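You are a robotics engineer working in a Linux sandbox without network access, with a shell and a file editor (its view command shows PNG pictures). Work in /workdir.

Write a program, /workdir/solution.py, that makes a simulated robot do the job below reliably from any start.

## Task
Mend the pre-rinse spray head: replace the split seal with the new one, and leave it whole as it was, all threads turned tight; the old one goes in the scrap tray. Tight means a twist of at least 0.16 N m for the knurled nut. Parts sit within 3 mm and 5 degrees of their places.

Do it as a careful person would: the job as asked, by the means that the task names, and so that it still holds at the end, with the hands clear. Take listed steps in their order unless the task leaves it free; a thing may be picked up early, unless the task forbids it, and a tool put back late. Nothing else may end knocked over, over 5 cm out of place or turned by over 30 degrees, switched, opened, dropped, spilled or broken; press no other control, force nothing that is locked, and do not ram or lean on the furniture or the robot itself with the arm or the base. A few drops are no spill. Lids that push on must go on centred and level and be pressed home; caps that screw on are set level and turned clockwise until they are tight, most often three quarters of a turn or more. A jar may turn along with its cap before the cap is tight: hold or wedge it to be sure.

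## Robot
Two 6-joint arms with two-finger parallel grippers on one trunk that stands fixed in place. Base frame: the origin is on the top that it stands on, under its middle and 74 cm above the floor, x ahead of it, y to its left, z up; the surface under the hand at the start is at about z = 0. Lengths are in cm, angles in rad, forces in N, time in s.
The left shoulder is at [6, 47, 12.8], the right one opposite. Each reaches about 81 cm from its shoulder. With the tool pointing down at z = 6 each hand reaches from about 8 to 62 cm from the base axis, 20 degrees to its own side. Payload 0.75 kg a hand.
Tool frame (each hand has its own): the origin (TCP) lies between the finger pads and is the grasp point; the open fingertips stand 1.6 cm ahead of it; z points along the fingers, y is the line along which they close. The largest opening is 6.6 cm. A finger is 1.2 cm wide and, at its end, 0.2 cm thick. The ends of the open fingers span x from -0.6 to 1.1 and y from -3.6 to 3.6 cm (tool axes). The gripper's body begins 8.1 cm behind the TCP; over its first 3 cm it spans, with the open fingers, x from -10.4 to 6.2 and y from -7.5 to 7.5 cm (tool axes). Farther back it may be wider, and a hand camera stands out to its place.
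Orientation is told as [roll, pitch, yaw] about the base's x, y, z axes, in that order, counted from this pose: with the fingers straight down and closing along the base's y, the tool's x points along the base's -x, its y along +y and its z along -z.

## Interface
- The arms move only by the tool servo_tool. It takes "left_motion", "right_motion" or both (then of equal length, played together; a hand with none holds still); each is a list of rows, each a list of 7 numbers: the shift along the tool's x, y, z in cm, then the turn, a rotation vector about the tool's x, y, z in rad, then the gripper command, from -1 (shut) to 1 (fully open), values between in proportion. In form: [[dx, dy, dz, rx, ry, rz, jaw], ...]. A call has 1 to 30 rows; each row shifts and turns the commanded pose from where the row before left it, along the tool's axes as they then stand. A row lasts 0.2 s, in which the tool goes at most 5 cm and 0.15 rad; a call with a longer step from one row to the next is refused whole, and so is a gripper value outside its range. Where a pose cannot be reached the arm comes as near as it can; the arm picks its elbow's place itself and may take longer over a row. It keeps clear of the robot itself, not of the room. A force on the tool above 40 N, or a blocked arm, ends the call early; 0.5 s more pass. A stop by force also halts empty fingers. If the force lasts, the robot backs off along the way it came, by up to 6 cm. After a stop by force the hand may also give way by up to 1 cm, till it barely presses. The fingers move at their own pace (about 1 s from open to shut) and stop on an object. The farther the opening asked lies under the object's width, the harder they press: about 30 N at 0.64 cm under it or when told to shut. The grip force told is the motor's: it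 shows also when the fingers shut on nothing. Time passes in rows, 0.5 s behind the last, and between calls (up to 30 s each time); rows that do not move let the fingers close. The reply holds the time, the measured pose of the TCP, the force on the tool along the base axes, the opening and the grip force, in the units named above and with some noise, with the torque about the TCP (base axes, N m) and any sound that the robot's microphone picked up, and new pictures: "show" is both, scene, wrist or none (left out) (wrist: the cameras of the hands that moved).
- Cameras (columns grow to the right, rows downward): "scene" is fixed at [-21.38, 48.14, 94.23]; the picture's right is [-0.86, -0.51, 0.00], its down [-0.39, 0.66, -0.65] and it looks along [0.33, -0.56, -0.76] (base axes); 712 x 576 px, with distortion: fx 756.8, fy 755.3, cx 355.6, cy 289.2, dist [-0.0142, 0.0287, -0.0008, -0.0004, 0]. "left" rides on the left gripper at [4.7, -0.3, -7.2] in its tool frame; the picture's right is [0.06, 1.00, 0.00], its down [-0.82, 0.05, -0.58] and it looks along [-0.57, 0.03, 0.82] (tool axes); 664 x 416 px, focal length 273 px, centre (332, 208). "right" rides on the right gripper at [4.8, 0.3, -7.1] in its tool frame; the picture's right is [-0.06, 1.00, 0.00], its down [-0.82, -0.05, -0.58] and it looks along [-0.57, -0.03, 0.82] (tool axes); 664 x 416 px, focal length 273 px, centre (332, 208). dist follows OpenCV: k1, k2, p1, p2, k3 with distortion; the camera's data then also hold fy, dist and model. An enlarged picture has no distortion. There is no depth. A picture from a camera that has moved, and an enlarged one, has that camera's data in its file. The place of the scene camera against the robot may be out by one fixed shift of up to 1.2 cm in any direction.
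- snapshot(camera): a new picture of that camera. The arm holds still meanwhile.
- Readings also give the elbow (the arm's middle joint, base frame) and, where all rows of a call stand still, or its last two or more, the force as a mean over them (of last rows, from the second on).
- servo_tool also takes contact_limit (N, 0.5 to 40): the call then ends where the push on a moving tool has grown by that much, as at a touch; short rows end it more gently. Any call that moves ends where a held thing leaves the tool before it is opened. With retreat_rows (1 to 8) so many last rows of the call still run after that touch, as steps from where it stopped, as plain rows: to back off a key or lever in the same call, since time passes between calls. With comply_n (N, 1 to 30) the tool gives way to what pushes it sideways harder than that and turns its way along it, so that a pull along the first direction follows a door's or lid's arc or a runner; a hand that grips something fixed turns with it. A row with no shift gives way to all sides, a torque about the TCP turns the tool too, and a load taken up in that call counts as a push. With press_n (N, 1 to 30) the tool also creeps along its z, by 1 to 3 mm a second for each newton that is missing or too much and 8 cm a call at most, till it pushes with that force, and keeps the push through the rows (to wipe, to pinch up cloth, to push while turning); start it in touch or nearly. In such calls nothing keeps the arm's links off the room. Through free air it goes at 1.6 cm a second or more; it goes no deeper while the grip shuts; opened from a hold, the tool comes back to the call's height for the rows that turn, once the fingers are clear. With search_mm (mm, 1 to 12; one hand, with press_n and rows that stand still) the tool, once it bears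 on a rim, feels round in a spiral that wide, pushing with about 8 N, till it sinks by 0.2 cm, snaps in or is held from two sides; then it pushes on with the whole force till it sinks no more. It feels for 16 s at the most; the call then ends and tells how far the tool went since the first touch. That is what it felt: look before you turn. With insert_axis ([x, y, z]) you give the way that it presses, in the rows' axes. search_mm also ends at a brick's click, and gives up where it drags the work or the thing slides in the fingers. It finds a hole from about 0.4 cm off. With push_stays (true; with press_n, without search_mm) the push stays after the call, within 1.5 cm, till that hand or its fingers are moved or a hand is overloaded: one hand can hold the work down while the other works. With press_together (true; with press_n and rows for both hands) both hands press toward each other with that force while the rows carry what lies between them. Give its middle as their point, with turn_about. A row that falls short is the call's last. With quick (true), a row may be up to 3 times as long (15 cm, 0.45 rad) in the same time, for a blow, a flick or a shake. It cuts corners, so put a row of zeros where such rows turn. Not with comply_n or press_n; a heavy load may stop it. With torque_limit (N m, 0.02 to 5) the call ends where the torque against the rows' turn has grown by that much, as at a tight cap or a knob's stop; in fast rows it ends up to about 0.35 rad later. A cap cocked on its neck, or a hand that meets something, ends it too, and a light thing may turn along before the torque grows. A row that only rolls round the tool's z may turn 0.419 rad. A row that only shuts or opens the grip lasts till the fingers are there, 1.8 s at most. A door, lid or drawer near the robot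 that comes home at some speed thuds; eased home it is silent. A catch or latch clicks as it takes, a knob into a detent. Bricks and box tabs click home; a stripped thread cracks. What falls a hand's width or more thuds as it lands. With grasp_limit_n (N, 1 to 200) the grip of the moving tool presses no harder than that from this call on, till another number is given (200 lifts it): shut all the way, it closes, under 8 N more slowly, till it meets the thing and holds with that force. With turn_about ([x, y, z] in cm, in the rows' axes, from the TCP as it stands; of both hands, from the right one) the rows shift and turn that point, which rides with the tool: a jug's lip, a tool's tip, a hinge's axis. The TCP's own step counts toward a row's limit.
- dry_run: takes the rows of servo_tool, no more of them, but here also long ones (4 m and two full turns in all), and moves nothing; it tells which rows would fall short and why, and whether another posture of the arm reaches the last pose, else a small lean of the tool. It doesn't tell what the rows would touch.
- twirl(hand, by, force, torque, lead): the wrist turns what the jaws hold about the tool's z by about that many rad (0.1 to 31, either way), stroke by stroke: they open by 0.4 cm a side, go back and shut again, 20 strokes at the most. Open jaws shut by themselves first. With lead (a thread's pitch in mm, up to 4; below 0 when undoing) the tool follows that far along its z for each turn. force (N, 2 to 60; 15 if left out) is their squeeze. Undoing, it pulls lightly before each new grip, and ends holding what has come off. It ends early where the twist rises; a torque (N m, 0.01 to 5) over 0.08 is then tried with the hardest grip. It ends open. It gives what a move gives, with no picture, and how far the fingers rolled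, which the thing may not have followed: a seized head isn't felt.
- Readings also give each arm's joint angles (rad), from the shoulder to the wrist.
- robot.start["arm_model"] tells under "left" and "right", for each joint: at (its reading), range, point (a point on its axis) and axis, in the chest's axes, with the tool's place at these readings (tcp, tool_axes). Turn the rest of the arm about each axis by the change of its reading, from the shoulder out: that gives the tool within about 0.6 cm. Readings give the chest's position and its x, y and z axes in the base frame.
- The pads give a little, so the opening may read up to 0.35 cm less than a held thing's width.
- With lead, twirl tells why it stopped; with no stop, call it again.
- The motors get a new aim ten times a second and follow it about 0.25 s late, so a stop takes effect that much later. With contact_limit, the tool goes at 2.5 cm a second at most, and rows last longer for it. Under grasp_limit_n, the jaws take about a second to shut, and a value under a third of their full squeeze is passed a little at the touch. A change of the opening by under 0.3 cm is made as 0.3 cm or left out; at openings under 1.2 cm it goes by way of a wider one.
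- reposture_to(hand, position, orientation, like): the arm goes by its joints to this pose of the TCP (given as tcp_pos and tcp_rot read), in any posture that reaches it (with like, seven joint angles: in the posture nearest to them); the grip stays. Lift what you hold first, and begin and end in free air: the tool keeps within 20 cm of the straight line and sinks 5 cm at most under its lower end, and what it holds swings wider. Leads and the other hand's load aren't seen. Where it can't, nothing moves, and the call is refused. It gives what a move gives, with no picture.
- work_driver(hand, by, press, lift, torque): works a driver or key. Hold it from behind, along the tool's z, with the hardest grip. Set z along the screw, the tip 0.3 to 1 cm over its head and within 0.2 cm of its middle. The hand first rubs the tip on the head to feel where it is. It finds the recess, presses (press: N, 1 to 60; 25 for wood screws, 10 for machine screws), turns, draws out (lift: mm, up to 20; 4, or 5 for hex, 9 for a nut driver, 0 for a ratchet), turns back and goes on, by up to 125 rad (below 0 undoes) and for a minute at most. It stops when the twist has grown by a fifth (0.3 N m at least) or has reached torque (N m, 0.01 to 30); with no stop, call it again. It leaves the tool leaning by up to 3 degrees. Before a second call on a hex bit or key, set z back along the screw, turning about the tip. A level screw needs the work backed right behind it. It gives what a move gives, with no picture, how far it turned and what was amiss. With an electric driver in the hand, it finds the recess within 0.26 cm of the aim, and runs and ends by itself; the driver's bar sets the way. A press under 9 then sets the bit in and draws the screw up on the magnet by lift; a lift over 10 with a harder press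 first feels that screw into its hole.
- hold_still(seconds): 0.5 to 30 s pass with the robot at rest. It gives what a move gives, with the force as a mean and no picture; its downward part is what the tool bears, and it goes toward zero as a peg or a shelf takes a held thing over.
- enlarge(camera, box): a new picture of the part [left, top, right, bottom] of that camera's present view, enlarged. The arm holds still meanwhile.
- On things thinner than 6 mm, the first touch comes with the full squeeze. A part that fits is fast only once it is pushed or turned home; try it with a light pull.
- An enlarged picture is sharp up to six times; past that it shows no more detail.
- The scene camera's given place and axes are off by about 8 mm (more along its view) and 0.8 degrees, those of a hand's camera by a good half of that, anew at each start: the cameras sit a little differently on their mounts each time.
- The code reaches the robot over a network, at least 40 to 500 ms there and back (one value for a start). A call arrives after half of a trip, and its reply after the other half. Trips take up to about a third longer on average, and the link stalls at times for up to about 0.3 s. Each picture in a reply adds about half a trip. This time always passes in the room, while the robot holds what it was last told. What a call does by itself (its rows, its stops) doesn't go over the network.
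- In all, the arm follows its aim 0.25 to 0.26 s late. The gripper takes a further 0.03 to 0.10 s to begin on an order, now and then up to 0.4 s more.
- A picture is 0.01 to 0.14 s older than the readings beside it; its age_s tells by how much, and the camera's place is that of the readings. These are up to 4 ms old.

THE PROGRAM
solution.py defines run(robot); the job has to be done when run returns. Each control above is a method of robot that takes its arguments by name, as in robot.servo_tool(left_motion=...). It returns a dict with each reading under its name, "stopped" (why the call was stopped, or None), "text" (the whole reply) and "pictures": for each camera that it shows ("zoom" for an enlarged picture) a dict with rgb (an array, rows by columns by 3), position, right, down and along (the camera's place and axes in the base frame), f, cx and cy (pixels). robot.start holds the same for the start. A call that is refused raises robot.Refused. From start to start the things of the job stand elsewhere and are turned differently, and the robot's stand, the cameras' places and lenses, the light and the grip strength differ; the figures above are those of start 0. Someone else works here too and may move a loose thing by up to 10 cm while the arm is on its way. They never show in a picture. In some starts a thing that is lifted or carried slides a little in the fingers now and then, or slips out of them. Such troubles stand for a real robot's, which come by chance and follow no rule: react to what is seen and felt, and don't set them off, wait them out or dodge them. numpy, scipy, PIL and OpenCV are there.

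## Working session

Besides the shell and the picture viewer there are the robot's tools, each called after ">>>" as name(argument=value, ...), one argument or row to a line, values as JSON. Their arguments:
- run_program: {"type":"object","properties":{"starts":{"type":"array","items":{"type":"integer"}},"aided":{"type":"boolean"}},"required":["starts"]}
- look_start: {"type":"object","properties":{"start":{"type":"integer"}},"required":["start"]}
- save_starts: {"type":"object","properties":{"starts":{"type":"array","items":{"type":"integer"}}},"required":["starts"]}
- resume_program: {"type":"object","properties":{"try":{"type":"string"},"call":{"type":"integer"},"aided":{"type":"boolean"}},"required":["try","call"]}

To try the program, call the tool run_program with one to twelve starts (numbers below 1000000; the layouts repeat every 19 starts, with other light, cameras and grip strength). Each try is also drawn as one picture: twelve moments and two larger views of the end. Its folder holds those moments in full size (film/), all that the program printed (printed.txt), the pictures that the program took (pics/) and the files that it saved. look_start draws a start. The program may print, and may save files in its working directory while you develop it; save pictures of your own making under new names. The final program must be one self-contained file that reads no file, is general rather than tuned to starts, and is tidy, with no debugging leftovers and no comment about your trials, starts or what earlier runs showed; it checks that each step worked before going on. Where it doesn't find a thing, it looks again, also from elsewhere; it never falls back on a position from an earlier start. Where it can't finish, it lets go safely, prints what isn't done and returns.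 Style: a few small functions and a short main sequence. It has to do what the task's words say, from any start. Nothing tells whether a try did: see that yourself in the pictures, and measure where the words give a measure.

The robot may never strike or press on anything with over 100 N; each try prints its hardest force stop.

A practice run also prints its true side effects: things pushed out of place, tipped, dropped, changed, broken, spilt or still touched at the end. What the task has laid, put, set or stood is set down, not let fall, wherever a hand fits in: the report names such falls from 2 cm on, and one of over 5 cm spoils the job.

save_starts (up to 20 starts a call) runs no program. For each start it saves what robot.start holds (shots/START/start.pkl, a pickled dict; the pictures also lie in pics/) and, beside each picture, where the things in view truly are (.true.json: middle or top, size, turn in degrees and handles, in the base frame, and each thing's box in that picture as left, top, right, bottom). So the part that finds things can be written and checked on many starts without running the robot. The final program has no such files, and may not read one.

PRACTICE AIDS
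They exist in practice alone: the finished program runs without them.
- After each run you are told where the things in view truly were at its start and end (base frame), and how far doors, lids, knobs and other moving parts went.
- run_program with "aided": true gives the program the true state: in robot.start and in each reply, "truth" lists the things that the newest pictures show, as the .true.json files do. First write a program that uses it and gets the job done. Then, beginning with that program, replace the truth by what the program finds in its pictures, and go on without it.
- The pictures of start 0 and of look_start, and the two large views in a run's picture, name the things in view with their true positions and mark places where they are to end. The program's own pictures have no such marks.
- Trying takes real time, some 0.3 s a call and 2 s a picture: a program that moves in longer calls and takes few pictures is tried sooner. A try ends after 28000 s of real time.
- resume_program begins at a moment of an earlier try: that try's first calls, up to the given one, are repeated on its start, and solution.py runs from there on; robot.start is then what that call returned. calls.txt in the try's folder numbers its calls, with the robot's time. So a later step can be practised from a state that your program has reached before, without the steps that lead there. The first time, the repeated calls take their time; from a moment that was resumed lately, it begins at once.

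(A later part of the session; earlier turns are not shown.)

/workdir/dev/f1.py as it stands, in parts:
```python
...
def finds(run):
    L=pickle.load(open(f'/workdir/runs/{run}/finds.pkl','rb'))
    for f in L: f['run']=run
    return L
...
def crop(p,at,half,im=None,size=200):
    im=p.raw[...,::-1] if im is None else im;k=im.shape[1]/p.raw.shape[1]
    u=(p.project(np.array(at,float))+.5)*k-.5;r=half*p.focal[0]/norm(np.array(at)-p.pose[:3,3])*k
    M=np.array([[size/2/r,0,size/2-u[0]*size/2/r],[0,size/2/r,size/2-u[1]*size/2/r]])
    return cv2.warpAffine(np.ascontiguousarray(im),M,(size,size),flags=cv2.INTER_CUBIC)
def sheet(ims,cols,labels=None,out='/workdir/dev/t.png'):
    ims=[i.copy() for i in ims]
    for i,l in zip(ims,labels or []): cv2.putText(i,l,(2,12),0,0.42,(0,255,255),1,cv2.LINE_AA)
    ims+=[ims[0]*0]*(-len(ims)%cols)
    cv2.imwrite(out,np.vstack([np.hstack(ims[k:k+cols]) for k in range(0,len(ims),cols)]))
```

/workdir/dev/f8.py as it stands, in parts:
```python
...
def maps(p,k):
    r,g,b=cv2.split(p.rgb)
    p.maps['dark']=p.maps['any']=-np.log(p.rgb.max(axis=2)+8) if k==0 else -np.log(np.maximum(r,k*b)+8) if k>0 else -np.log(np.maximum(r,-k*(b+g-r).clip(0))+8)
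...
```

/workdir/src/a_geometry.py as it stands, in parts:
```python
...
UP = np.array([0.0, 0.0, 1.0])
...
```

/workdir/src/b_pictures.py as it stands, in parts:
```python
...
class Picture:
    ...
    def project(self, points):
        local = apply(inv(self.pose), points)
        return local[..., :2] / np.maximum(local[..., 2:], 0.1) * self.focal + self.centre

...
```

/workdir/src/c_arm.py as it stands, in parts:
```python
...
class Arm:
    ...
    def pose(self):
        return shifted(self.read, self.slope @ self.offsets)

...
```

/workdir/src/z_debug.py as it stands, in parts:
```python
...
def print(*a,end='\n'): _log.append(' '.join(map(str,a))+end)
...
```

>>> run_program(
  starts=[32,33,34,35,36,37,38,39],
  aided=true,
)

```text
start 32: the program ran to its end; ended at 623 s after 437 calls; force stops 0; side effects: spray old seal was dropped, not set down; picture: runs/040_start32/film.png
truly, at the start (base frame, cm): new seal middle [13.5, -11.2, 0.5], turned -158.0 degrees; spray face middle [32.5, -8.0, 8.4], turned -90.0 degrees; bumper ring middle [32.5, -8.0, 7.7], turned -90.0 degrees; knurled nut middle [32.5, -8.0, 9.9], turned -90.0 degrees; spray scrap top [22.9, 5.4, 0.4], turned -120.0 degrees; scrap tray middle [22.9, 5.4, 1.3], turned -120.0 degrees; leaflet middle [59.5, -14.4, 13.3], turned -107.0 degrees
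truly, at the end (base frame, cm): new seal middle [13.5, -11.2, 0.5], turned -158.0 degrees; spray face middle [30.6, -21.6, 0.5], turned -91.0 degrees; bumper ring middle [22.8, -16.2, 1.7], turned -28.0 degrees; knurled nut middle [22.9, -21.2, 1.1], turned 156.0 degrees; split seal middle [16.7, -1.1, 0.5], turned -102.0 degrees; spray scrap top [22.9, 5.4, 0.4], turned -120.0 degrees
Again, since the bumper ring slipped out of the fingers.
Again, since the split seal is no longer under the hand.
Again, since the split seal wasn't where it was last seen.
Again, since the split seal slipped out of the fingers.
Stopped, since the same step went amiss again and again. Not done: scrap the spl

start 33: the program ran to its end; ended at 1000 s after 658 calls; force stops 0; side effects: none; picture: runs/040_start33/film.png
truly, at the start (base frame, cm): new seal middle [12.6, -9.2, 0.5], turned 152.0 degrees; spray face middle [22.5, 2.0, 8.4], turned -90.0 degrees; bumper ring middle [22.5, 2.0, 7.7], turned -90.0 degrees; knurled nut middle [22.5, 2.0, 9.9], turned -90.0 degrees; spray scrap top [19.7, 31.0, 0.4], turned -116.0 degrees; scrap tray middle [19.7, 31.0, 1.3], turned -116.0 degrees; leaflet middle [56.7, 3.6, 13.3], turned -87.0 degrees; tap spares box middle [61.5, -44.0, 5.0], turned -95.0 degrees
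truly, at the end (base frame, cm): spray face middle [22.5, 2.1, 8.4], turned -165.0 degrees; bumper ring middle [22.5, 2.0, 7.7], turned -96.0 degrees; knurled nut middle [21.8, 3.0, 10.4], turned -166.0 degrees; split seal middle [19.6, 31.1, 0.9], turned -100.0 degrees; spray scrap top [19.8, 30.9, 0.4], turned -116.0 degrees; scrap tray middle [19.8, 30.9, 1.3], turned -116.0 degrees; tap spares box middle [61.5, -44.0, 5.0], turned -95.0 degrees
Again, since the new seal slipped out of the fingers.
Again, since the spray face is no longer under the hand.
Again, since the knurled nut slipped out of the fingers.
Again, since the knurled nut wasn't where it was last seen.
Stopped, since the same step went amiss again and again. Not done: fit and tight

start 34: the program ran to its end; ended at 1004 s after 840 calls; force stops 0; side effects: spray old seal was dropped, not set down; picture: runs/040_start34/film.png
truly, at the start (base frame, cm): new seal middle [12.0, -19.2, 0.5], turned -101.0 degrees; spray face middle [17.5, -8.0, 8.4], turned -90.0 degrees; bumper ring middle [17.5, -8.0, 7.7], turned -90.0 degrees; knurled nut middle [17.5, -8.0, 9.9], turned -90.0 degrees; spray scrap top [24.5, 8.8, 0.4], turned -62.0 degrees; leaflet middle [52.5, -15.8, 13.3], turned -105.0 degrees; tap spares box middle [56.5, -54.0, 5.0], turned -95.0 degrees
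truly, at the end (base frame, cm): spray face middle [17.4, -8.0, 8.4], turned -80.0 degrees; bumper ring middle [17.5, -8.0, 7.7], turned -103.0 degrees; knurled nut middle [17.5, -8.0, 9.9], turned 81.0 degrees; split seal middle [25.2, 7.0, 0.9], turned -65.0 degrees; spray scrap top [24.5, 8.8, 0.4], turned -62.0 degrees; tap spares box middle [56.5, -54.0, 5.0], turned -95.0 degrees; scrap tray middle [24.5, 8.8, 1.3], turned -62.0 degrees
Again, since the split seal is stuck on the stud.
Again, since the scrap tray wasn't where it was last seen.
Again, since the split seal slipped out of the fingers.
Again, since the bumper ring slipped out of the fingers.
Again, since the bumper ring wasn't where it was last seen.
The spray head is mended.

start 35: the program ran to its end; ended at 1055 s after 891 calls; force stops 2, the hardest at 47 N; side effects: none; picture: runs/040_start35/film.png
truly, at the start (base frame, cm): new seal middle [33.6, 8.1, 0.5], turned 70.0 degrees; spray face middle [22.5, 2.0, 8.4], turned -90.0 degrees; bumper ring middle [22.5, 2.0, 7.7], turned -90.0 degrees; knurled nut middle [22.5, 2.0, 9.9], turned -90.0 degrees; spray scrap top [10.4, 15.5, 0.4], turned -88.0 degrees; scrap tray middle [10.4, 15.5, 1.3], turned -88.0 degrees; leaflet middle [59.7, 12.5, 13.3], turned -97.0 degrees; tap spares box middle [61.5, -44.0, 5.0], turned -95.0 degrees
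truly, at the end (base frame, cm): spray face middle [22.5, 2.0, 8.4], turned -105.0 degrees; bumper ring middle [22.5, 2.0, 7.7], turned -92.0 degrees; knurled nut middle [22.5, 2.0, 9.9], turned 171.0 degrees; split seal middle [6.4, 13.3, 0.9], turned -103.0 degrees; spray scrap top [6.1, 13.5, 0.4], turned -88.0 degrees; tap spares box middle [61.5, -44.0, 5.0], turned -95.0 degrees
Again, since the knurled nut wasn't where it was last seen.
Again, since the knurled nut is no longer under the hand.
Again, since the fingers shut to 0.0 cm, not on the knurled nut.
Again, since stopped in row 5 (left hand): the force on the tool passed its limi
Again, since stopped in row 8 (left hand): the force on the tool passed its limi
The spray head is mended.

start 36: the program ran to its end; ended at 711 s after 445 calls; force stops 0; side effects: spray old seal was dropped, not set down; picture: runs/040_start36/film.png
truly, at the start (base frame, cm): new seal middle [7.6, -13.5, 0.5], turned 163.0 degrees; spray face middle [12.5, 7.0, 8.4], turned -90.0 degrees; bumper ring middle [12.5, 7.0, 7.7], turned -90.0 degrees; knurled nut middle [12.5, 7.0, 9.9], turned -90.0 degrees; spray scrap top [11.9, 25.7, 0.4], turned -106.0 degrees; leaflet middle [44.4, 13.4, 13.3], turned -104.0 degrees; scrap tray middle [11.9, 25.7, 1.3], turned -106.0 degrees; tap spares box middle [51.5, -39.0, 5.0], turned -95.0 degrees
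truly, at the end (base frame, cm): new seal middle [7.6, -13.5, 0.5], turned 163.0 degrees; spray face middle [21.4, 25.2, 0.5], turned -90.0 degrees; bumper ring middle [21.8, -2.0, 1.7], turned -90.0 degrees; knurled nut middle [21.5, 17.5, 1.1], turned 149.0 degrees; split seal middle [11.6, 12.2, 1.4], turned 95.0 degrees; spray scrap top [11.9, 25.7, 0.4], turned -106.0 degrees; tap spares box middle [51.5, -39.0, 5.0], turned -95.0 degrees; scrap tray middle [11.9, 25.7, 1.3], turned -106.0 degrees; leaflet middle [44.4, 13.4, 13.3], turned -104.0 degrees
Again, since the split seal slipped out of the fingers.
Again, since the split seal wasn't where it was last seen.
Again, since the split seal is no longer under the hand.
Stopped, since the same step went amiss again and again. Not done: scrap the spl

start 37: the program ran to its end; ended at 908 s after 767 calls; force stops 0; side effects: none; picture: runs/040_start37/film.png
truly, at the start (base frame, cm): new seal middle [16.0, -20.8, 0.5], turned 78.0 degrees; spray face middle [22.5, -13.0, 8.4], turned -90.0 degrees; bumper ring middle [22.5, -13.0, 7.7], turned -90.0 degrees; knurled nut middle [22.5, -13.0, 9.9], turned -90.0 degrees; spray scrap top [20.6, 10.9, 0.4], turned -56.0 degrees; scrap tray middle [20.6, 10.9, 1.3], turned -56.0 degrees; leaflet middle [62.2, -6.6, 13.3], turned -89.0 degrees
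truly, at the end (base frame, cm): spray face middle [22.5, -13.0, 8.4], turned -92.0 degrees; bumper ring middle [22.5, -13.0, 7.7], turned -90.0 degrees; knurled nut middle [22.5, -13.0, 9.9], turned 67.0 degrees; split seal middle [20.6, 10.6, 0.9], turned -88.0 degrees; spray scrap top [20.6, 9.4, 0.4], turned -56.0 degrees; tap spares box middle [61.5, -59.0, 5.0], turned -95.0 degrees
Again, since the knurled nut slipped out of the fingers.
Again, since the new seal sits askew in the fingers.
Again, since the new seal slipped out of the fingers.
The spray head is mended.

start 38: the program ran to its end; ended at 1610 s after 881 calls; force stops 2, the hardest at 52 N; side effects: none; picture: runs/040_start38/film.png
truly, at the start (base frame, cm): new seal middle [6.5, -14.9, 0.5], turned -117.0 degrees; spray face middle [17.5, -8.0, 8.4], turned -90.0 degrees; bumper ring middle [17.5, -8.0, 7.7], turned -90.0 degrees; knurled nut middle [17.5, -8.0, 9.9], turned -90.0 degrees; spray scrap top [15.1, 6.9, 0.4], turned -110.0 degrees; scrap tray middle [15.1, 6.9, 1.3], turned -110.0 degrees; tap spares box middle [56.5, -54.0, 5.0], turned -95.0 degrees; leaflet middle [53.6, -8.1, 13.3], turned -86.0 degrees
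truly, at the end (base frame, cm): new seal middle [17.5, -8.0, 7.5], turned -105.0 degrees; spray face middle [30.2, -5.5, 2.2], turned -123.0 degrees; bumper ring middle [25.3, -19.7, 1.7], turned -89.0 degrees; knurled nut middle [20.3, -25.0, 1.1], turned -137.0 degrees; split seal middle [15.0, 6.8, 0.9], turned -102.0 degrees; spray scrap top [15.0, 6.8, 0.4], turned -109.0 degrees; tap spares box middle [56.5, -54.0, 5.0], turned -95.0 degrees
Again, since the knurled nut slipped out of the fingers.
Again, since the bumper ring slipped out of the fingers.
Again, since the spray face slipped out of the fingers.
Again, since stopped in row 1 (right hand): the force on the tool passed its lim
Again, since the spray face wasn't where it was last seen.
Stopped, since the same step went amiss again and again. Not done: fit the spray

start 39: the program ran to its end; ended at 867 s after 682 calls; force stops 0; side effects: spray old seal was dropped, not set down; picture: runs/040_start39/film.png
truly, at the start (base frame, cm): new seal middle [10.2, -14.7, 0.5], turned 115.0 degrees; spray face middle [12.5, 7.0, 8.4], turned -90.0 degrees; bumper ring middle [12.5, 7.0, 7.7], turned -90.0 degrees; knurled nut middle [12.5, 7.0, 9.9], turned -90.0 degrees; spray scrap top [3.6, 24.9, 0.4], turned -74.0 degrees; tap spares box middle [51.5, -39.0, 5.0], turned -95.0 degrees; scrap tray middle [3.6, 24.9, 1.3], turned -74.0 degrees; leaflet middle [45.2, 11.0, 13.3], turned -106.0 degrees
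truly, at the end (base frame, cm): spray face middle [12.5, 7.1, 8.4], turned -89.0 degrees; bumper ring middle [12.5, 7.0, 7.7], turned -14.0 degrees; knurled nut middle [12.5, 7.0, 9.9], turned 104.0 degrees; split seal middle [3.4, 25.0, 0.9], turned -90.0 degrees; spray scrap top [3.6, 24.9, 0.4], turned -74.0 degrees; tap spares box middle [51.5, -39.0, 5.0], turned -95.0 degrees; scrap tray middle [3.6, 24.9, 1.3], turned -74.0 degrees
Again, since the bumper ring slipped out of the fingers.
Again, since the split seal slipped out of the fingers.
Again, since the new seal slipped out of the fingers.
The spray head is mended.
```

```bash
cd /workdir && dev/pr 32 170 | grep -v "   reg " | grep -B7 -A22 -m1 "split seal is no longer"; echo; dev/pr 32 170 | grep -v "   reg " | tail -22; echo ======; dev/pr 33 170 | grep -v "   reg " | grep -B4 -A3 "spray face is no";  dev/pr 33 170 | grep -v "   reg " | grep -A22 "INJECT knurled"
```

```text
   held split seal 0.98 [ 0.42 -0.    2.05] [ 0.76 -0.51] w 1.73 bel [14.09 -3.87 14.88]  true [15.8, -5.0, 15.0] tilt 2
   creep False [-0.04 -0.   -0.1 ] F [1.8, 5.3, 6.6]
  find left split seal [296 405s]
   grasp [0.23 0.  ]
   sight split seal True 0.94 [14.66 -2.8  -0.25] tilt 0.3 0.0 z 16.0  true [16.1, -4.6, 0.5] tilt 0
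  pick left split seal [300 413s]
   sight split seal False 0.0 [14.66 -2.8  -0.25] tilt 0.3 0.0 z 5.7  true [8.6, -6.2, 0.5] tilt 0
Again, since the split seal is no longer under the hand.
  find left split seal [307 421s]
   sight split seal False 0.27 [14.66 -2.8  -0.25] tilt 0.3 0.0 z 16.5  true [8.6, -6.2, 0.5] tilt 0
Again, since the split seal wasn't where it was last seen.
  find left split seal [319 444s]
   grasp [0.   0.34]
   sight split seal True 0.94 [ 7.01 -4.36 -0.15] tilt 0.2 0.0 z 15.9  true [8.6, -6.2, 0.5] tilt 0
  pick left split seal [324 453s]
   grasp [0.   0.34]
   sight split seal True 0.97 [ 7.1  -4.4  -0.17] tilt 0.2 0.0 z 6.1  true [8.6, -6.2, 0.5] tilt 0
   sight split seal True 0.91 [ 7.14 -4.41 -0.05] tilt 0.3 0.0 z 2.9  true [8.6, -6.2, 0.5] tilt 0
   creep False [0.03 0.04 0.02] F [-2.4, 20.1, 0.0]
   shut 1.69 32.9
  put_in_tray left split seal [346 478s]
   INJECT split seal [346 478s] [ 8.69 -4.45 16.91]
   SOUND [347 481s] ['thud']
Again, since the split seal slipped out of the fingers.
  find left split seal [348 482s]
   grasp [-0.52  0.  ]
   sight split seal True 0.97 [14.56 -0.83 -0.2 ] tilt 0.3 0.0 z 15.8  true [16.0, -2.6, 0.5] tilt 0
  pick left split seal [351 487s]
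   grasp [0.79 0.  ]
   sight split seal True 0.75 [14.56 -0.76 -0.12] tilt 0.6 -0.0 z 5.8  true [16.0, -2.6, 0.5] tilt 0

   grasp [ 1.05 -0.17]
   sight split seal True 0.72 [15.27  0.78 -0.02] tilt 0.2 -0.0 z 16.0  true [16.7, -1.1, 0.5] tilt 0
  pick left split seal [408 570s]
   grasp [ 1.05 -0.17]
   sight split seal False 0.52 [15.27  0.78 -0.02] tilt 0.2 -0.0 z 6.0  true [16.7, -1.1, 0.5] tilt 0
Again, since the split seal is no longer under the hand.
  find left split seal [412 575s]
   grasp [ 1.05 -0.17]
   sight split seal False 0.5 [15.27  0.78 -0.02] tilt 0.2 -0.0 z 16.0  true [16.7, -1.1, 0.5] tilt 0
Again, since the split seal wasn't where it was last seen.
  find left split seal [420 588s]
   grasp [ 1.05 -0.17]
   sight split seal False 0.47 [15.21  0.66 -0.32] tilt 0.3 0.0 z 16.0  true [16.7, -1.1, 0.5] tilt 0
Again, since the split seal wasn't where it was last seen.
  find left split seal [426 602s]
   grasp [ 1.05 -0.17]
   sight split seal True 0.77 [15.26  0.81 -0.02] tilt 0.2 0.0 z 16.0  true [16.7, -1.1, 0.5] tilt 0
  pick left split seal [429 608s]
   grasp [ 1.05 -0.17]
   sight split seal False 0.44 [15.26  0.81 -0.02] tilt 0.2 0.0 z 6.2  true [16.7, -1.1, 0.5] tilt 0
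Again, since the split seal is no longer under the hand.
Stopped, since the same step went amiss again and again. Not done: scrap the split seal, fit the new seal, fit the spray face, fit the bumper ring, fit and tighten the nu
======
  find left spray face [369 512s]
   sight spray face True 0.85 [15.48 15.59 -0.18] tilt 0.1 25.0 z 16.2  true [16.2, 15.3, 0.5] tilt 0
  pick left spray face [373 518s]
   sight spray face False 0.15 [15.48 15.59 -0.18] tilt 0.1 25.0 z 5.9  true [17.9, 20.2, 0.5] tilt 0
Again, since the spray face is no longer under the hand.
  find left spray face [377 523s]
   sight spray face True 1.0 [17.27 20.46 -0.01] tilt 0.4 45.0 z 15.8  true [17.9, 20.2, 0.5] tilt 0
  pick left spray face [379 526s]
   INJECT knurled nut [518 707s] [21.64  2.23 16.21]
Again, since the knurled nut slipped out of the fingers.
  find left knurled nut [520 711s]
   fitted knurled nut False 0.6 [ 0.06 -0.06  2.33 -0.19 -0.13  0.03]
   grasp [ 0.   -0.68]
   sight knurled nut False 0.18 [21.55  2.14  0.  ] tilt 0.0 -0.0 z 15.7  true [21.8, 3.0, 10.4] tilt 69
Again, since the knurled nut wasn't where it was last seen.
  find right knurled nut [536 738s]
   grasp [-1.05  0.68]
   sight knurled nut False 0.29 [24.4  -2.01 -0.02] tilt 178.3 -0.0 z 16.1  true [21.8, 3.0, 10.4] tilt 69
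Again, since the knurled nut wasn't where it was last seen.
  find left knurled nut [550 768s]
   grasp [1.3  0.68]
   sight knurled nut False 0.13 [24.63 11.41 -0.01] tilt 178.8 -0.0 z 15.9  true [21.8, 3.0, 10.4] tilt 69
Again, since the knurled nut wasn't where it was last seen.
  find left knurled nut [557 780s]
   grasp [-0.45 -0.34]
   sight knurled nut False 0.52 [19.13  3.5   0.02] tilt 76.4 -71.0 z 16.1  true [21.8, 3.0, 10.4] tilt 69
Again, since the knurled nut wasn't where it was last seen.
  find right knurled nut [566 801s]
   grasp [-1.56  0.51]
   sight knurled nut False 0.53 [24.77 -1.79 -0.65] tilt 106.1 91.0 z 16.1  true [21.8, 3.0, 10.4] tilt 69
Again, since the knurled nut wasn't where it was last seen.
```

```bash
cd /workdir && python3 -m dev.f7 040_start32 split 411 414 423 432 | cut -c1-330; cp dev/t.png dev/t1.png; python3 -m dev.f7 040_start33 nut 524 525 | cut -c1-330; dev/pr 36 170 | grep -v "   reg " | grep -A24 "INJECT split" | head -40; dev/pr 38 170 | grep -v "   reg " | grep -A32 "INJECT spray" | head -50
```

```text
412 split seal res False (0.3, 0.015) [(np.float32(0.24), np.float64(0.3), array([-0.3, -0.6, -0.2]), 0), (np.float32(0.23), np.float64(0.34), array([-0. ,  0.7, -0.2]), 0), (np.float32(0.17), np.float64(0.11), array([-1.9,  1.7, -0.1]), 0), (np.float32(0.13), np.float64(0.25), array([ 2.2, -0.8,  0. ]), 0)] ([16.7, -1.1, 0.5], 
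423 split seal res False (0.3, 0.015) [(np.float32(0.27), np.float64(0.47), array([-0.1, -0.3, -0.5]), 0), (np.float32(0.26), np.float64(0.3), array([ 1.8,  5.2, -0.1]), 0), (np.float32(0.23), np.float64(0.36), array([ 0.8,  3.5, -0.1]), 0), (np.float32(0.22), np.float64(0.33), array([12.5, -1.8,  0. ]), 0)] ([16.7, -1.1, 0.5], 
433 split seal res False (0.6, 0.25) [(np.float32(0.27), np.float64(0.44), array([ 0.3,  1.2, -1. ]), 25), (np.float32(0.25), np.float64(0.56), array([ 0.2,  0.1, -1.5]), 21), (np.float32(0.16), np.float64(0.28), array([-0.4,  2. ,  0.2]), 18), (np.float32(0.15), np.float64(0.14), array([-2. ,  1.6,  0. ]), 7)] ([16.7, -1.1, 0.5
526 knurled nut res False (0.3, 0.03) [(np.float32(0.2), np.float64(0.06), array([-0.1, -0.5,  0. ]), 0), (np.float32(0.19), np.float64(0.06), array([ 0.1, -0.4,  0. ]), 0), (np.float32(0.12), np.float64(0.12), array([-0.3,  0.2,  0.3]), 0), (np.float32(0.12), np.float64(0.23), array([-0.3,  0.5, -0.1]), 0)] ([21.8, 3.0, 10.4], 
526 knurled nut res False (0.05, 0.03) [(np.float32(0.54), np.float64(0.45), array([-0.7,  1. ,  2.1]), 176), (np.float32(0.5), np.float64(0.38), array([0.2, 0.3, 1.2]), 67), (np.float32(0.5), np.float64(0.28), array([-1.9,  0.6,  1.3]), 91), (np.float32(0.48), np.float64(0.39), array([0.1, 0.5, 1.2]), 64)] ([21.8, 3.0, 10.4], 6
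   INJECT split seal [276 398s] [12.43  7.35 15.74]
   SOUND [277 401s] ['thud']
Again, since the split seal slipped out of the fingers.
  find left split seal [278 402s]
   grasp [-1.05 -0.34]
   sight split seal False 0.59 [11.76 23.59  0.  ] tilt 0.0 -0.0 z 16.1  true [11.6, 12.2, 1.4] tilt 174
Again, since the split seal wasn't where it was last seen.
  find left split seal [291 428s]
   grasp [-1.57 -0.34]
   sight split seal True 0.67 [12.71  0.24  0.35] tilt 17.7 0.0 z 15.8  true [11.6, 12.2, 1.4] tilt 174
  pick left split seal [294 436s]
   grasp [ 1.32 -0.17]
   sight split seal False 0.25 [12.71  0.24  0.35] tilt 17.7 0.0 z 7.3 
Again, since the split seal is no longer under the hand.
  find left split seal [298 445s]
   grasp [ 1.32 -0.17]
   sight split seal False 0.59 [12.71  0.24  0.35] tilt 17.7 0.0 z 16.4 
Again, since the split seal wasn't where it was last seen.
  find left split seal [316 479s]
   grasp [-1.3  -0.34]
   sight split seal True 0.77 [14.01  0.57  0.33] tilt 10.5 0.0 z 16.0  true [11.6, 12.2, 1.4] tilt 174
  pick left split seal [320 486s]
   grasp [ 1.32 -0.34]
   sight split seal False 0.33 [14.01  0.57  0.33] tilt 10.5 0.0 z 7.0 
Again, since the split seal is no longer under the hand.
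   INJECT spray face [257 417s] [18.93 -8.29 12.98]
Again, since the spray face slipped out of the fingers.
  find right spray face [259 424s]
   fitted spray face False 0.26 [ 0.12  0.23  6.53  3.27 -1.46  0.29]
   grasp [ 0.26 -0.68]
   sight spray face True 0.62 [24.3  -6.49 -0.27] tilt 11.5 44.0 z 16.0  true [30.2, -5.5, 2.2] tilt 123
  find right split seal [268 438s]
   fitted split seal True 0.85 [0. 0. 0. 0. 0. 0.]
  pick right split seal [274 448s]
   creep False [-0.06 -0.13 -0.19] F [-4.8, -12.2, -1.4]
   shut 3.5 33.0
   creep False [ 0.06 -0.06  0.06] F [3.3, 9.0, -1.8]
  lay_down right split seal [290 468s]
   place [24.6  0.7  0. ] 0
   held split seal 1.0 [0.29 0.01 1.91] [-0.99  0.  ] w 1.7 bel [24.26  0.84 14.59]  true [22.9, 1.4, 14.6] tilt 1
   creep True [-0.1  -0.15  0.  ] F [-4.8, -10.1, 0.7]
  find left split seal [313 504s]
   grasp [0.52 0.17]
   sight split seal True 0.92 [24.17  0.71 -0.17] tilt 0.1 0.0 z 16.1  true [23.2, 1.0, 0.5] tilt 0
  pick left split seal [317 512s]
   grasp [0.26 0.  ]
   sight split seal True 0.97 [24.25  0.83 -0.11] tilt 0.6 -0.0 z 5.8  true [23.2, 1.0, 0.5] tilt 0
   sight split seal True 0.94 [24.26  0.84 -0.09] tilt 0.7 0.0 z 3.0  true [23.2, 1.0, 0.5] tilt 0
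   creep False [-0.02  0.14 -0.08] F [-6.8, 13.9, 2.9]
   shut 1.7 33.1
  put_in_tray left split seal [329 531s]
   held split seal 1.0 [0.36 0.01 1.65] [-1.55 -0.34] w 1.7 bel [15.85  6.49 14.78]  true [15.0, 6.7, 14.8] tilt 1
   sight scrap tray True 1.0 [16.07  6.63 -0.07] tilt 0.2 70.0 z 16.0  true [15.1, 6.9, 1.3] tilt 0
   held split seal 1.0 [0.37 0.01 1.63] [-1.86 -0.56] w 1.7 bel [15.82  6.53 14.8 ]  true [15.0, 6.8, 14.8] tilt 1
   sight scrap tray True 1.0 [16.06  6.64 -0.07] tilt 0.2 70.0 z 16.0  true [15.1, 6.9, 1.3] tilt 0
   held split seal 0.98 [0.36 0.02 1.65] [-1.14 -0.94] w 1.7 bel [15.77  6.63  9.07]  true [14.9, 6.8, 9.1] tilt 1
   sight scrap tray True 1.0 [16.08  6.66 -0.06] tilt 0.2 70.0 z 10.3  true [15.1, 6.9, 1.3] tilt 0
   creep True [ 0.   -0.16  0.08] F [-4.2, 12.9, 0.3]
```

View /workdir/dev/t1.png

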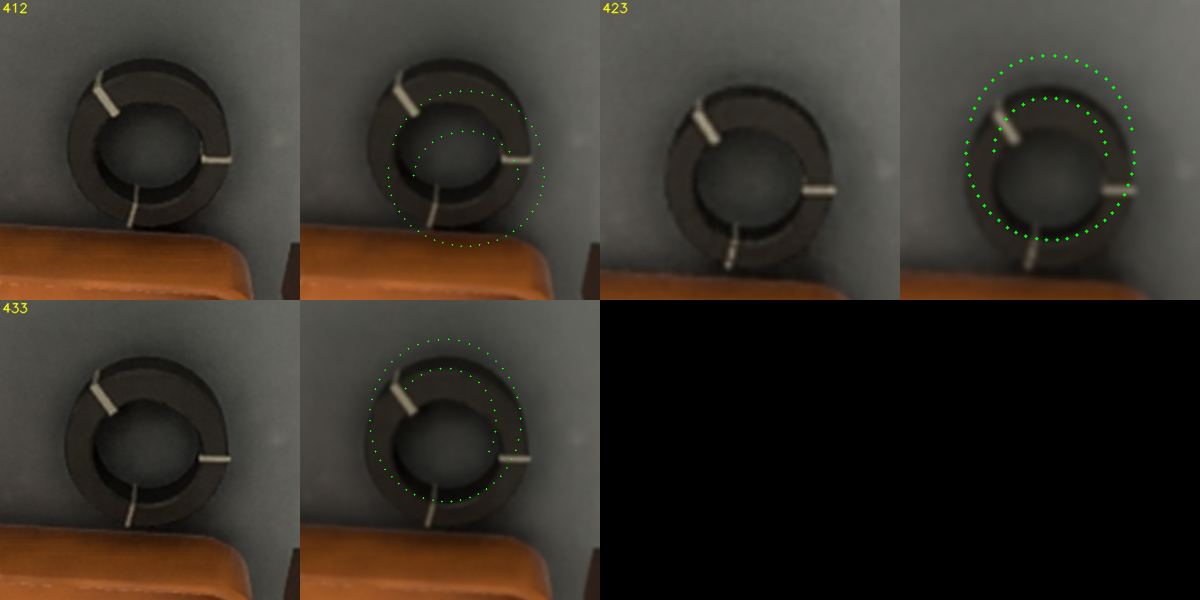

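View /workdir/dev/t.png

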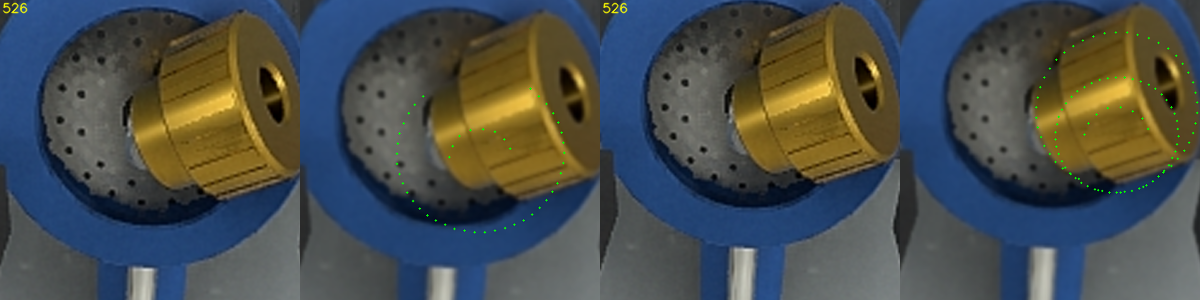

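```bash
cd /workdir && dev/pr 35 170 | grep -v "   reg " | grep -B8 -A62 -m1 "Again" | cut -c1-160; dev/pr 34 170 | grep -v "   reg " | grep -B6 -A8 -m1 "stuck"; dev/pr 37 170 | grep -v "   reg " | grep -B12 -A3 -m1 "askew"
```

```text
  put_in_tray left split seal [299 345s]
   held split seal 0.79 [0.76 0.01 2.24] [-0.7  -1.46] w 1.66 bel [ 6.93 17.17 14.19]  true [9.2, 15.3, 14.4] tilt 1
   sight scrap tray True 1.0 [ 8.17 17.3  -0.19] tilt 0.2 -88.0 z 16.0  true [10.4, 15.5, 1.3] tilt 0
   held split seal 0.79 [0.76 0.02 2.24] [-0.73 -1.79] w 1.66 bel [ 7.29 17.25 14.06]  true [9.5, 15.4, 14.3] tilt 1
   sight scrap tray True 0.85 [ 8.84 17.29 -0.21] tilt 0.1 -88.0 z 15.9  true [10.4, 15.5, 1.3] tilt 0
   held split seal 0.79 [0.76 0.02 2.24] [-0.53 -1.58] w 1.66 bel [ 8.22 17.15  8.26]  true [10.5, 15.3, 8.4] tilt 1
   sight scrap tray True 0.9 [ 8.34 17.3  -0.19] tilt 0.3 -88.0 z 10.1  true [10.4, 15.5, 1.3] tilt 0
   INJECT split seal [307 355s] [ 8.97 17.15 10.05]
Again, since the split seal slipped out of the fingers.
  find left split seal [309 359s]
   sight split seal True 0.97 [ 8.6  17.09 -0.2 ] tilt 0.1 0.0 z 15.7  true [10.7, 15.3, 0.9] tilt 0
   sight scrap tray True 1.0 [ 8.21 17.28 -0.24] tilt 0.3 -88.0 z 15.7  true [10.4, 15.5, 1.3] tilt 0
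  find left new seal [313 364s]
   grasp [1.31 0.  ]
   sight new seal True 1.0 [31.23  9.35 -0.25] tilt 0.0 0.0 z 15.5  true [33.6, 8.1, 0.5] tilt 0
  pick left new seal [316 369s]
   grasp [1.31 0.  ]
   sight new seal True 1.0 [31.16  9.35 -0.14] tilt 0.3 0.0 z 5.6  true [33.6, 8.1, 0.5] tilt 0
   sight new seal True 1.0 [31.13  9.33 -0.1 ] tilt 0.4 -0.0 z 2.8  true [33.6, 8.1, 0.5] tilt 0
   creep False [ 0.02  0.02 -0.05] F [-6.3, 11.1, 1.9]
   shut 1.73 32.9
  fit_on left new seal [336 389s]
   held new seal 0.96 [ 0.35 -0.02  1.74] [-1.29  1.03] w 1.73 bel [19.88  3.42 14.7 ]  true [22.6, 2.0, 14.8] tilt 1
   held new seal 0.98 [ 0.37 -0.02  1.72] [-1.85  0.9 ] w 1.73 bel [19.84  3.37 11.69]  true [22.6, 1.9, 11.7] tilt 1
   held new seal 1.0 [ 0.54 -0.02  1.6 ] [-2.94  1.81] w 3.33 bel [19.75  3.4   9.11]  true [22.5, 2.0, 9.0] tilt 1
   creep True [-0.09 -0.01  0.47] F [-6.2, 13.7, -2.2]
   press 8 {'search_mm': 3} [20.25  3.45  8.93] [-3.0, -2.4, 21.0] None
  find left new seal [357 425s]
   fitted new seal True 1.0 [-0.03  0.07 -0.1  -1.01 -0.32  0.  ]
  find left spray face [362 430s]
   sight spray face True 0.75 [19.84 27.36 -0.3 ] tilt 0.2 0.0 z 16.0  true [21.8, 25.8, 0.5] tilt 0
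  pick left spray face [367 436s]
   sight spray face True 1.0 [19.87 27.37 -0.07] tilt 0.2 23.0 z 5.9  true [21.8, 25.8, 0.5] tilt 0
   sight spray face True 1.0 [19.88 27.37 -0.06] tilt 0.4 23.0 z 3.2  true [21.8, 25.8, 0.5] tilt 0
   creep False [-0.01  0.01 -0.01] F [-5.0, 8.5, 2.9]
   shut 4.54 32.7
  fit_on left spray face [381 451s]
   held spray face 0.99 [ 0.29 -0.    2.02] [1.64 1.48] w 4.45 bel [20.01  3.29 14.5 ]  true [22.7, 1.8, 14.5] tilt 0
   held spray face 1.0 [ 0.29 -0.    2.01] [1.68 1.51] w 4.45 bel [19.9   3.48 11.27]  true [22.5, 2.0, 11.3] tilt 1
   creep True [-0.01 -0.03  0.05] F [-1.6, 8.7, -1.6]
  find left spray face [408 475s]
   fitted spray face True 1.0 [-0.11  0.04  0.02 -0.21 -0.3  16.15]
  find left bumper ring [415 481s]
   sight bumper ring True 1.0 [27.46 19.84 -0.1 ] tilt 0.8 -0.0 z 16.1  true [29.6, 18.6, 1.7] tilt 0
  pick left bumper ring [420 487s]
   sight bumper ring True 1.0 [27.45 19.82 -0.03] tilt 0.8 0.0 z 8.4  true [29.6, 18.6, 1.7] tilt 0
   sight bumper ring True 1.0 [27.42 19.83 -0.02] tilt 0.7 -0.0 z 5.4  true [29.6, 18.6, 1.7] tilt 0
   creep False [0.01 0.02 0.  ] F [-3.3, 5.0, 3.2]
   shut 2.82 32.9
  fit_on left bumper ring [437 504s]
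   held bumper ring 0.91 [ 0.19 -0.04  3.08] [2.63 1.26] w 2.82 bel [20.01  3.34 14.65]  true [22.7, 1.9, 14.7] tilt 2
   held bumper ring 0.89 [ 0.19 -0.05  3.09] [2.64 1.34] w 2.82 bel [19.89  3.39 12.45]  true [22.6, 2.0, 12.5] tilt 1
   held bumper ring 0.9 [ 0.19 -0.05  3.09] [2.63 1.33] w 2.82 bel [20.07  3.38 11.51]  true [22.8, 2.0, 11.5] tilt 1
   creep True [-0.02 -0.07  0.62] F [-4.9, 14.6, -5.8]
   SOUND [461 537s] ['snap']
   press 8 {'search_mm': 3} [20.21  3.31  9.01] [-5.8, 15.6, -9.2] None
  find left bumper ring [465 542s]
   fitted bumper ring True 0.97 [-0.04  0.02 -0.03 -0.29 -0.56  0.  ]
  find left knurled nut [479 556s]
   sight knurled nut True 1.0 [21.3  18.26 -0.65] tilt 0.2 0.0 z 16.0  true [23.4, 16.8, 1.1] tilt 0
  pick left knurled nut [484 561s]
   sight knurled nut True 1.0 [21.26 18.3  -0.26] tilt 0.2 0.0 z 6.5  true [23.4, 16.8, 1.1] tilt 0
   sight knurled nut True 1.0 [21.26 18.31 -0.22] tilt 0.2 0.0 z 4.2  true [23.4, 16.8, 1.1] tilt 0
   creep False [ 0.02 -0.03  0.04] F [-3.7, 6.9, 2.1]
   shut 2.4 33.0
   INJECT knurled nut [501 579s] [21.52 18.12  4.14]
Again, since the knurled nut slipped out of the fingers.
  find left knurled nut [503 583s]
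   sight knurled nut True 0.92 [21.32 24.41 -0.06] tilt 178.9 -0.0 z 16.3  true [23.5, 23.0, 1.1] tilt 180
  pick left knurled nut [505 586s]
   grasp [ 1.05 -0.68]
  find left split seal [284 341s]
   fitted split seal True 0.94 [0. 0. 0. 0. 0. 0.]
  pick left split seal [293 352s]
   creep False [ 0.03  0.07 -0.07] F [1.1, -4.0, 3.8]
   shut 3.48 32.8
   creep True [ 0.    0.05 -3.98] F [4.4, -25.0, 5.0]
Again, since the split seal is stuck on the stud.
  find left split seal [314 370s]
   fitted split seal True 0.95 [0. 0. 0. 0. 0. 0.]
  pick left split seal [321 377s]
   creep False [0.05 0.08 0.05] F [-1.3, 11.1, 0.0]
   shut 3.48 32.9
   creep False [-0.03  0.02  0.  ] F [2.7, -9.3, -3.2]
  put_in_tray left split seal [340 392s]
   held split seal 1.0 [ 0.38 -0.01  2.24] [0.01 0.32] w 1.71 bel [23.39 11.82 14.28]  true [23.9, 8.8, 14.4] tilt 1
   sight scrap tray True 1.0 [20.48  9.42 -0.08] tilt 0.3 -58.0 z 16.1  true [20.6, 9.4, 1.3] tilt 0
  find right new seal [383 452s]
   grasp [ 0.26 -0.17]
   sight new seal True 1.0 [ 15.82 -20.82  -0.35] tilt 0.2 0.0 z 15.9  true [16.0, -20.8, 0.5] tilt 0
  pick right new seal [388 458s]
   grasp [ 0.26 -0.17]
   sight new seal True 1.0 [ 15.82 -20.89  -0.16] tilt 0.1 0.0 z 5.6  true [16.0, -20.8, 0.5] tilt 0
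   sight new seal True 1.0 [ 15.84 -20.92  -0.15] tilt 0.4 0.0 z 2.9  true [16.0, -20.8, 0.5] tilt 0
   creep False [-0.    0.09 -0.04] F [-3.5, -10.4, 4.2]
   shut 1.72 32.4
  fit_on right new seal [405 475s]
   held new seal 0.94 [0.57 0.01 1.67] [-9.99 -0.09] w 1.72 bel [ 22.11 -12.88  14.7 ]  true [22.5, -12.9, 14.6] tilt 9
Again, since the new seal sits askew in the fingers.
  lay_down right new seal [408 478s]
   place [28.3 -2.5  0. ] 1.4
   INJECT new seal [408 478s] [ 22.61 -12.9   15.93]
```

```bash
cd /workdir && dev/pr 35 170 | grep -v "   reg " | grep -A75 "INJECT knurled" | tail -70 | cut -c1-175; dev/pr 37 170 | grep -v "   reg " | grep -A16 "  put_in_tray"
```

```text
Again, since the knurled nut wasn't where it was last seen.
  find left knurled nut [546 638s]
   grasp [ 1.48 -0.51]
   sight knurled nut True 0.91 [14.22 21.22 -0.03] tilt 64.8 -89.0 z 15.7  true [16.3, 20.1, 1.3] tilt 90
  pick left knurled nut [549 645s]
   grasp [-1.56  0.68]
   sight knurled nut False 0.6 [14.22 21.22 -0.03] tilt 64.8 -89.0 z 8.3  true [16.3, 20.1, 1.3] tilt 90
Again, since the knurled nut is no longer under the hand.
  find left knurled nut [552 654s]
   grasp [-1.56  0.68]
   sight knurled nut True 0.97 [14.18 21.32 -0.25] tilt 54.4 -91.0 z 16.0  true [16.3, 20.1, 1.3] tilt 90
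  pick left knurled nut [557 660s]
   grasp [ 1.55 -0.17]
   sight knurled nut True 0.88 [14.19 21.69 -0.76] tilt 89.6 -94.0 z 13.5  true [16.3, 20.1, 1.3] tilt 90
   sight knurled nut True 0.98 [14.27 21.7  -0.77] tilt 88.2 -95.0 z 11.4  true [16.3, 20.1, 1.3] tilt 90
   creep True [-7.44  0.91  2.79] F [-2.3, -12.1, -3.2]
Again, since the fingers shut to 0.0 cm, not on the knurled nut.
  find left knurled nut [603 706s]
   STOP
     [600 703s] left 2 rows [-0.57 -0.63  3.51  0.    0.    0.  ] jaw 0.25 -> [9.07, 19.26, 4.02] F [-2.3, -12.1, -3.2] w 4.16 
     [601 703s] left 1 rows [-0.12 -0.21  0.08  0.   -0.    0.  ] jaw 0.25 -> [9.28, 19.34, 4.04] F [-2.2, -11.7, -3.4] w 4.16 
     [602 705s] left 2 rows [0. 0. 0. 0. 0. 0.] jaw -1.00 -> [9.34, 19.32, 4.05] F [-1.9, -10.7, -4.4] w 0.0 
     [603 706s] left 2 rows [0. 0. 0. 0. 0. 0.] jaw 0.25 -> [9.41, 19.36, 4.04] F [-2.6, -10.5, -2.8] w 4.16 
     [604 708s] left 6 rows [-1.8  -1.87 11.72  0.01 -0.    0.  ] jaw 0.25 -> [11.11, 21.07, 2.43] F [2.1, 8.5, -0.2] w 4.16 stopped in row 5 (left hand): the force on th
Again, since stopped in row 5 (left hand): the force on the tool passed its limit at 47 N (the readings are from after the stop); the commanded pose is now the measured o
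  find left knurled nut [604 708s]
   grasp [-0.09  0.17]
   sight knurled nut True 0.91 [14.41 21.45 -0.04] tilt 88.9 -100.0 z 5.2  true [16.3, 20.1, 1.3] tilt 90
  pick left knurled nut [611 714s]
   grasp [-1.48  0.68]
   sight knurled nut True 1.0 [14.38 21.44 -0.03] tilt 87.8 -99.0 z 6.5  true [16.3, 20.1, 1.3] tilt 90
   sight knurled nut True 0.97 [14.36 21.47 -0.04] tilt 87.7 -101.0 z 6.2  true [16.3, 20.1, 1.3] tilt 90
   creep True [-0.1  -0.02  0.8 ] F [-0.5, 8.2, 1.2]
   shut 2.34 33.3
  lay_down left knurled nut [669 764s]
   place [22.9 19.9  0. ] -0.7
   held knurled nut 0.97 [-1.22  0.    2.42] [43.57  0.  ] w 2.34 bel [13.57 20.06  7.88]  true [15.8, 18.4, 7.8] tilt 91
   STOP
     [688 786s] left 22 rows [-7.02  1.19  6.26  1.06  0.43  2.32] jaw -1.00 -> [14.35, 15.42, 8.76] F [0.6, -13.1, -2.3] w 2.34 
     [689 786s] left 22 rows [ 8.19  4.57 -1.34  1.06  0.43  2.32] jaw -1.00 -> [14.16, 15.48, 8.72] F [0.3, -14.6, -2.2] w 2.34 
     [690 787s] left 22 rows [-2.52 -7.33  5.64  1.06  0.4   2.32] jaw -1.00 -> [14.14, 15.48, 8.72] F [-1.2, -10.5, -3.6] w 2.34 
     [691 788s] left 4 rows [-10.54   4.18   3.04   0.01   0.14  -0.35] jaw -1.00 -> [9.99, 26.27, 9.49] F [-1.2, -10.8, -2.3] w 2.34 
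     [692 791s] left 8 rows [-12.36 -12.76  -4.34   0.09   0.35  -0.82] jaw -1.00 -> [8.87, 38.47, 18.12] F [1.4, -0.4, 1.3] w 2.37 stopped in row 8 (left hand): the forc
Again, since stopped in row 8 (left hand): the force on the tool passed its limit at 44 N (the readings are from after the stop); the commanded pose is now the measured o
  lay_down left knurled nut [693 792s]
   place [22.9 19.9  0. ] -0.7
   held knurled nut 0.97 [-1.22  0.    2.42] [43.57  0.  ] w 2.34 bel [23.42 19.34 14.21]  true [25.7, 17.9, 14.1] tilt 57
   creep True [ 0.01 -0.04  0.06] F [-7.8, 11.6, 1.6]
  find left knurled nut [709 820s]
   grasp [-0.7  -0.17]
   sight knurled nut True 1.0 [23.15 19.77 -0.41] tilt 0.1 0.0 z 16.0  true [25.2, 18.4, 1.1] tilt 0
  pick left knurled nut [713 825s]
   sight knurled nut True 1.0 [23.15 19.86 -0.33] tilt 0.2 0.0 z 6.7  true [25.2, 18.4, 1.1] tilt 0
   sight knurled nut True 0.96 [23.11 19.87 -0.2 ] tilt 0.4 0.0 z 3.9  true [25.2, 18.4, 1.1] tilt 0
   creep False [ 0.02 -0.02 -0.  ] F [-5.8, 8.9, -0.4]
   shut 2.4 33.2
  fit_on left knurled nut [733 847s]
   held knurled nut 0.97 [ 0.16 -0.02  2.28] [3.31 2.11] w 2.4 bel [19.95  3.28 14.76]  true [22.5, 1.8, 15.0] tilt 3
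   held knurled nut 0.97 [ 0.18 -0.02  2.26] [3.28 2.07] w 2.4 bel [19.92  3.4  11.96]  true [22.6, 1.9, 12.2] tilt 1
   creep True [ 0.02  0.05 -0.18] F [-6.2, 19.7, -2.1]
  find left knurled nut [752 864s]
   fitted knurled nut True 0.98 [-0.15  0.05  0.67 -0.33  0.84  0.  ]
(0.57) 0.09 (0.51) 0.08 (0.48) 0.05 (0.43) 0.02 (0.40) -0.03 (0.33) 0.02 (0.31) 0.02 (0.24) 0.04 (0.19) 0.04 (0.14) 0.06 (0.13) 0.05 (0.05) 0.04 (0.02) -0.00 (-0.02) 0.02
 tight 0.36 [875 1034s]
  find left split seal [875 1034s]
   sight split seal True 0.94 [ 4.28 14.96 -0.62] tilt 13.3 -0.0 z 15.9  true [6.4, 13.3, 0.9] tilt 0
   sight scrap tray True 1.0 [ 3.88 15.27 -0.16] tilt 0.1 -88.0 z 15.9  true [6.1, 13.5, 1.3] tilt 0
   fitted bumper ring True 0.97 [-0.06  0.02 -0.02 -0.2  -0.66  0.  ]
   fitted knurled nut True 0.96 [-0.17  0.05 -0.01  0.25  1.71  0.02]
The spray head is mended.
  put_in_tray left split seal [353 418s]
   held split seal 1.0 [0.32 0.01 1.75] [-0.92 -0.77] w 1.72 bel [20.1  11.4  14.72]  true [20.2, 11.3, 14.8] tilt 1
   sight scrap tray True 1.0 [20.5  10.96 -0.08] tilt 0.3 -57.0 z 16.0  true [20.6, 10.9, 1.3] tilt 0
   held split seal 1.0 [0.33 0.01 1.75] [-0.94 -0.84] w 1.72 bel [20.21 11.14 14.35]  true [20.4, 11.1, 14.5] tilt 1
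   sight scrap tray True 1.0 [20.51 10.95 -0.08] tilt 0.3 -57.0 z 15.6  true [20.6, 10.9, 1.3] tilt 0
   held split seal 0.98 [0.32 0.02 1.75] [-0.7  -1.29] w 1.72 bel [20.28 10.96  8.52]  true [20.4, 10.9, 8.6] tilt 0
   sight scrap tray True 1.0 [20.46 10.95 -0.08] tilt 0.2 -58.0 z 9.8  true [20.6, 10.9, 1.3] tilt 0
   creep True [-0.02  0.11 -0.06] F [-1.8, 5.3, 5.1]
  find left split seal [375 440s]
   grasp [0.27 0.  ]
   sight split seal True 0.97 [20.57 10.66 -0.03] tilt 0.2 0.0 z 16.1  true [20.6, 10.6, 0.9] tilt 0
   sight scrap tray True 1.0 [20.48  9.42 -0.08] tilt 0.3 -58.0 z 16.1  true [20.6, 9.4, 1.3] tilt 0
  find right new seal [383 452s]
   grasp [ 0.26 -0.17]
   sight new seal True 1.0 [ 15.82 -20.82  -0.35] tilt 0.2 0.0 z 15.9  true [16.0, -20.8, 0.5] tilt 0
  pick right new seal [388 458s]
   grasp [ 0.26 -0.17]
```

```bash
cd /workdir && cat > dev/f9.py <<'EOF'
from dev.f1 import *
ims=[];lab=[]
def nm(a,lo=None,hi=None):
    lo,hi=(np.percentile(a,1),np.percentile(a,99)) if lo is None else (lo,hi);return np.repeat(((a-lo)/(hi-lo)).clip(0,1)[...,None]*255,3,2).astype(np.uint8)
for run,n,at in (('040_start32',412,None),('040_start32',423,None),('039_start32',424,None)):
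    f=[f for f in finds(run) if f['n']==n][0];p=pic(f);c=f['args'][0][:3,3]+UP*0.9
    r,g,b=cv2.split(p.rgb);u=p.project(c).astype(int);k=int(3*p.focal[0]/norm(c-p.pose[:3,3]));w=np.s_[u[1]-k:u[1]+k,u[0]-k:u[0]+k]
    print(run,n,'row',p.rgb[u[1],u[0]-k:u[0]:3].round().astype(int).tolist())
    for name,m in (('dark',p.maps['dark']),('umber',p.maps['umber']),('brown',np.log((r+8)/(g+8))+np.log((r+8)/(b+8)))):
        ims.append(crop(p,c,3,nm(m,np.percentile(m[w],1),np.percentile(m[w],80)),size=300));lab.append(name)
    ims.append(crop(p,c,3,(p.raw[...,::-1]*2.2).clip(0,255).astype(np.uint8),size=300));lab.append('x2')
sheet(ims,4,lab)
EOF
python3 -m dev.f9; ls runs/040_start36/pics | sed -n '1,400p' | grep -v json | grep "^2[789]\|^30" | tr '\n' ' '
```

```text
040_start32 412 row [[73, 71, 65], [74, 70, 65], [73, 70, 65], [71, 68, 63], [69, 66, 60], [63, 61, 56], [59, 57, 53], [55, 53, 49], [37, 34, 30], [40, 35, 30], [41, 36, 30], [40, 35, 29], [29, 25, 21], [13, 11, 8], [23, 23, 21], [27, 28, 25], [34, 34, 31], [37, 36, 33], [41, 40, 37], [47, 47, 43], [52, 51, 47]]
040_start32 423 row [[86, 83, 78], [81, 79, 73], [76, 74, 69], [69, 67, 63], [60, 59, 54], [46, 43, 36], [45, 41, 35], [26, 24, 19], [35, 35, 33], [41, 41, 37], [47, 46, 42], [52, 52, 48]]
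039_start32 424 row [[81, 81, 76], [78, 79, 74], [78, 77, 73], [75, 75, 70], [70, 70, 66], [64, 65, 61], [57, 59, 54], [45, 45, 40], [41, 38, 32], [41, 37, 30], [43, 39, 33], [28, 25, 19], [39, 36, 30], [19, 20, 18], [26, 26, 24], [34, 34, 31], [41, 41, 37], [48, 48, 44], [50, 51, 46], [53, 54, 50]]
282_left.png 295_left.png 299_left.png 301_left.png 303_left.png 
```

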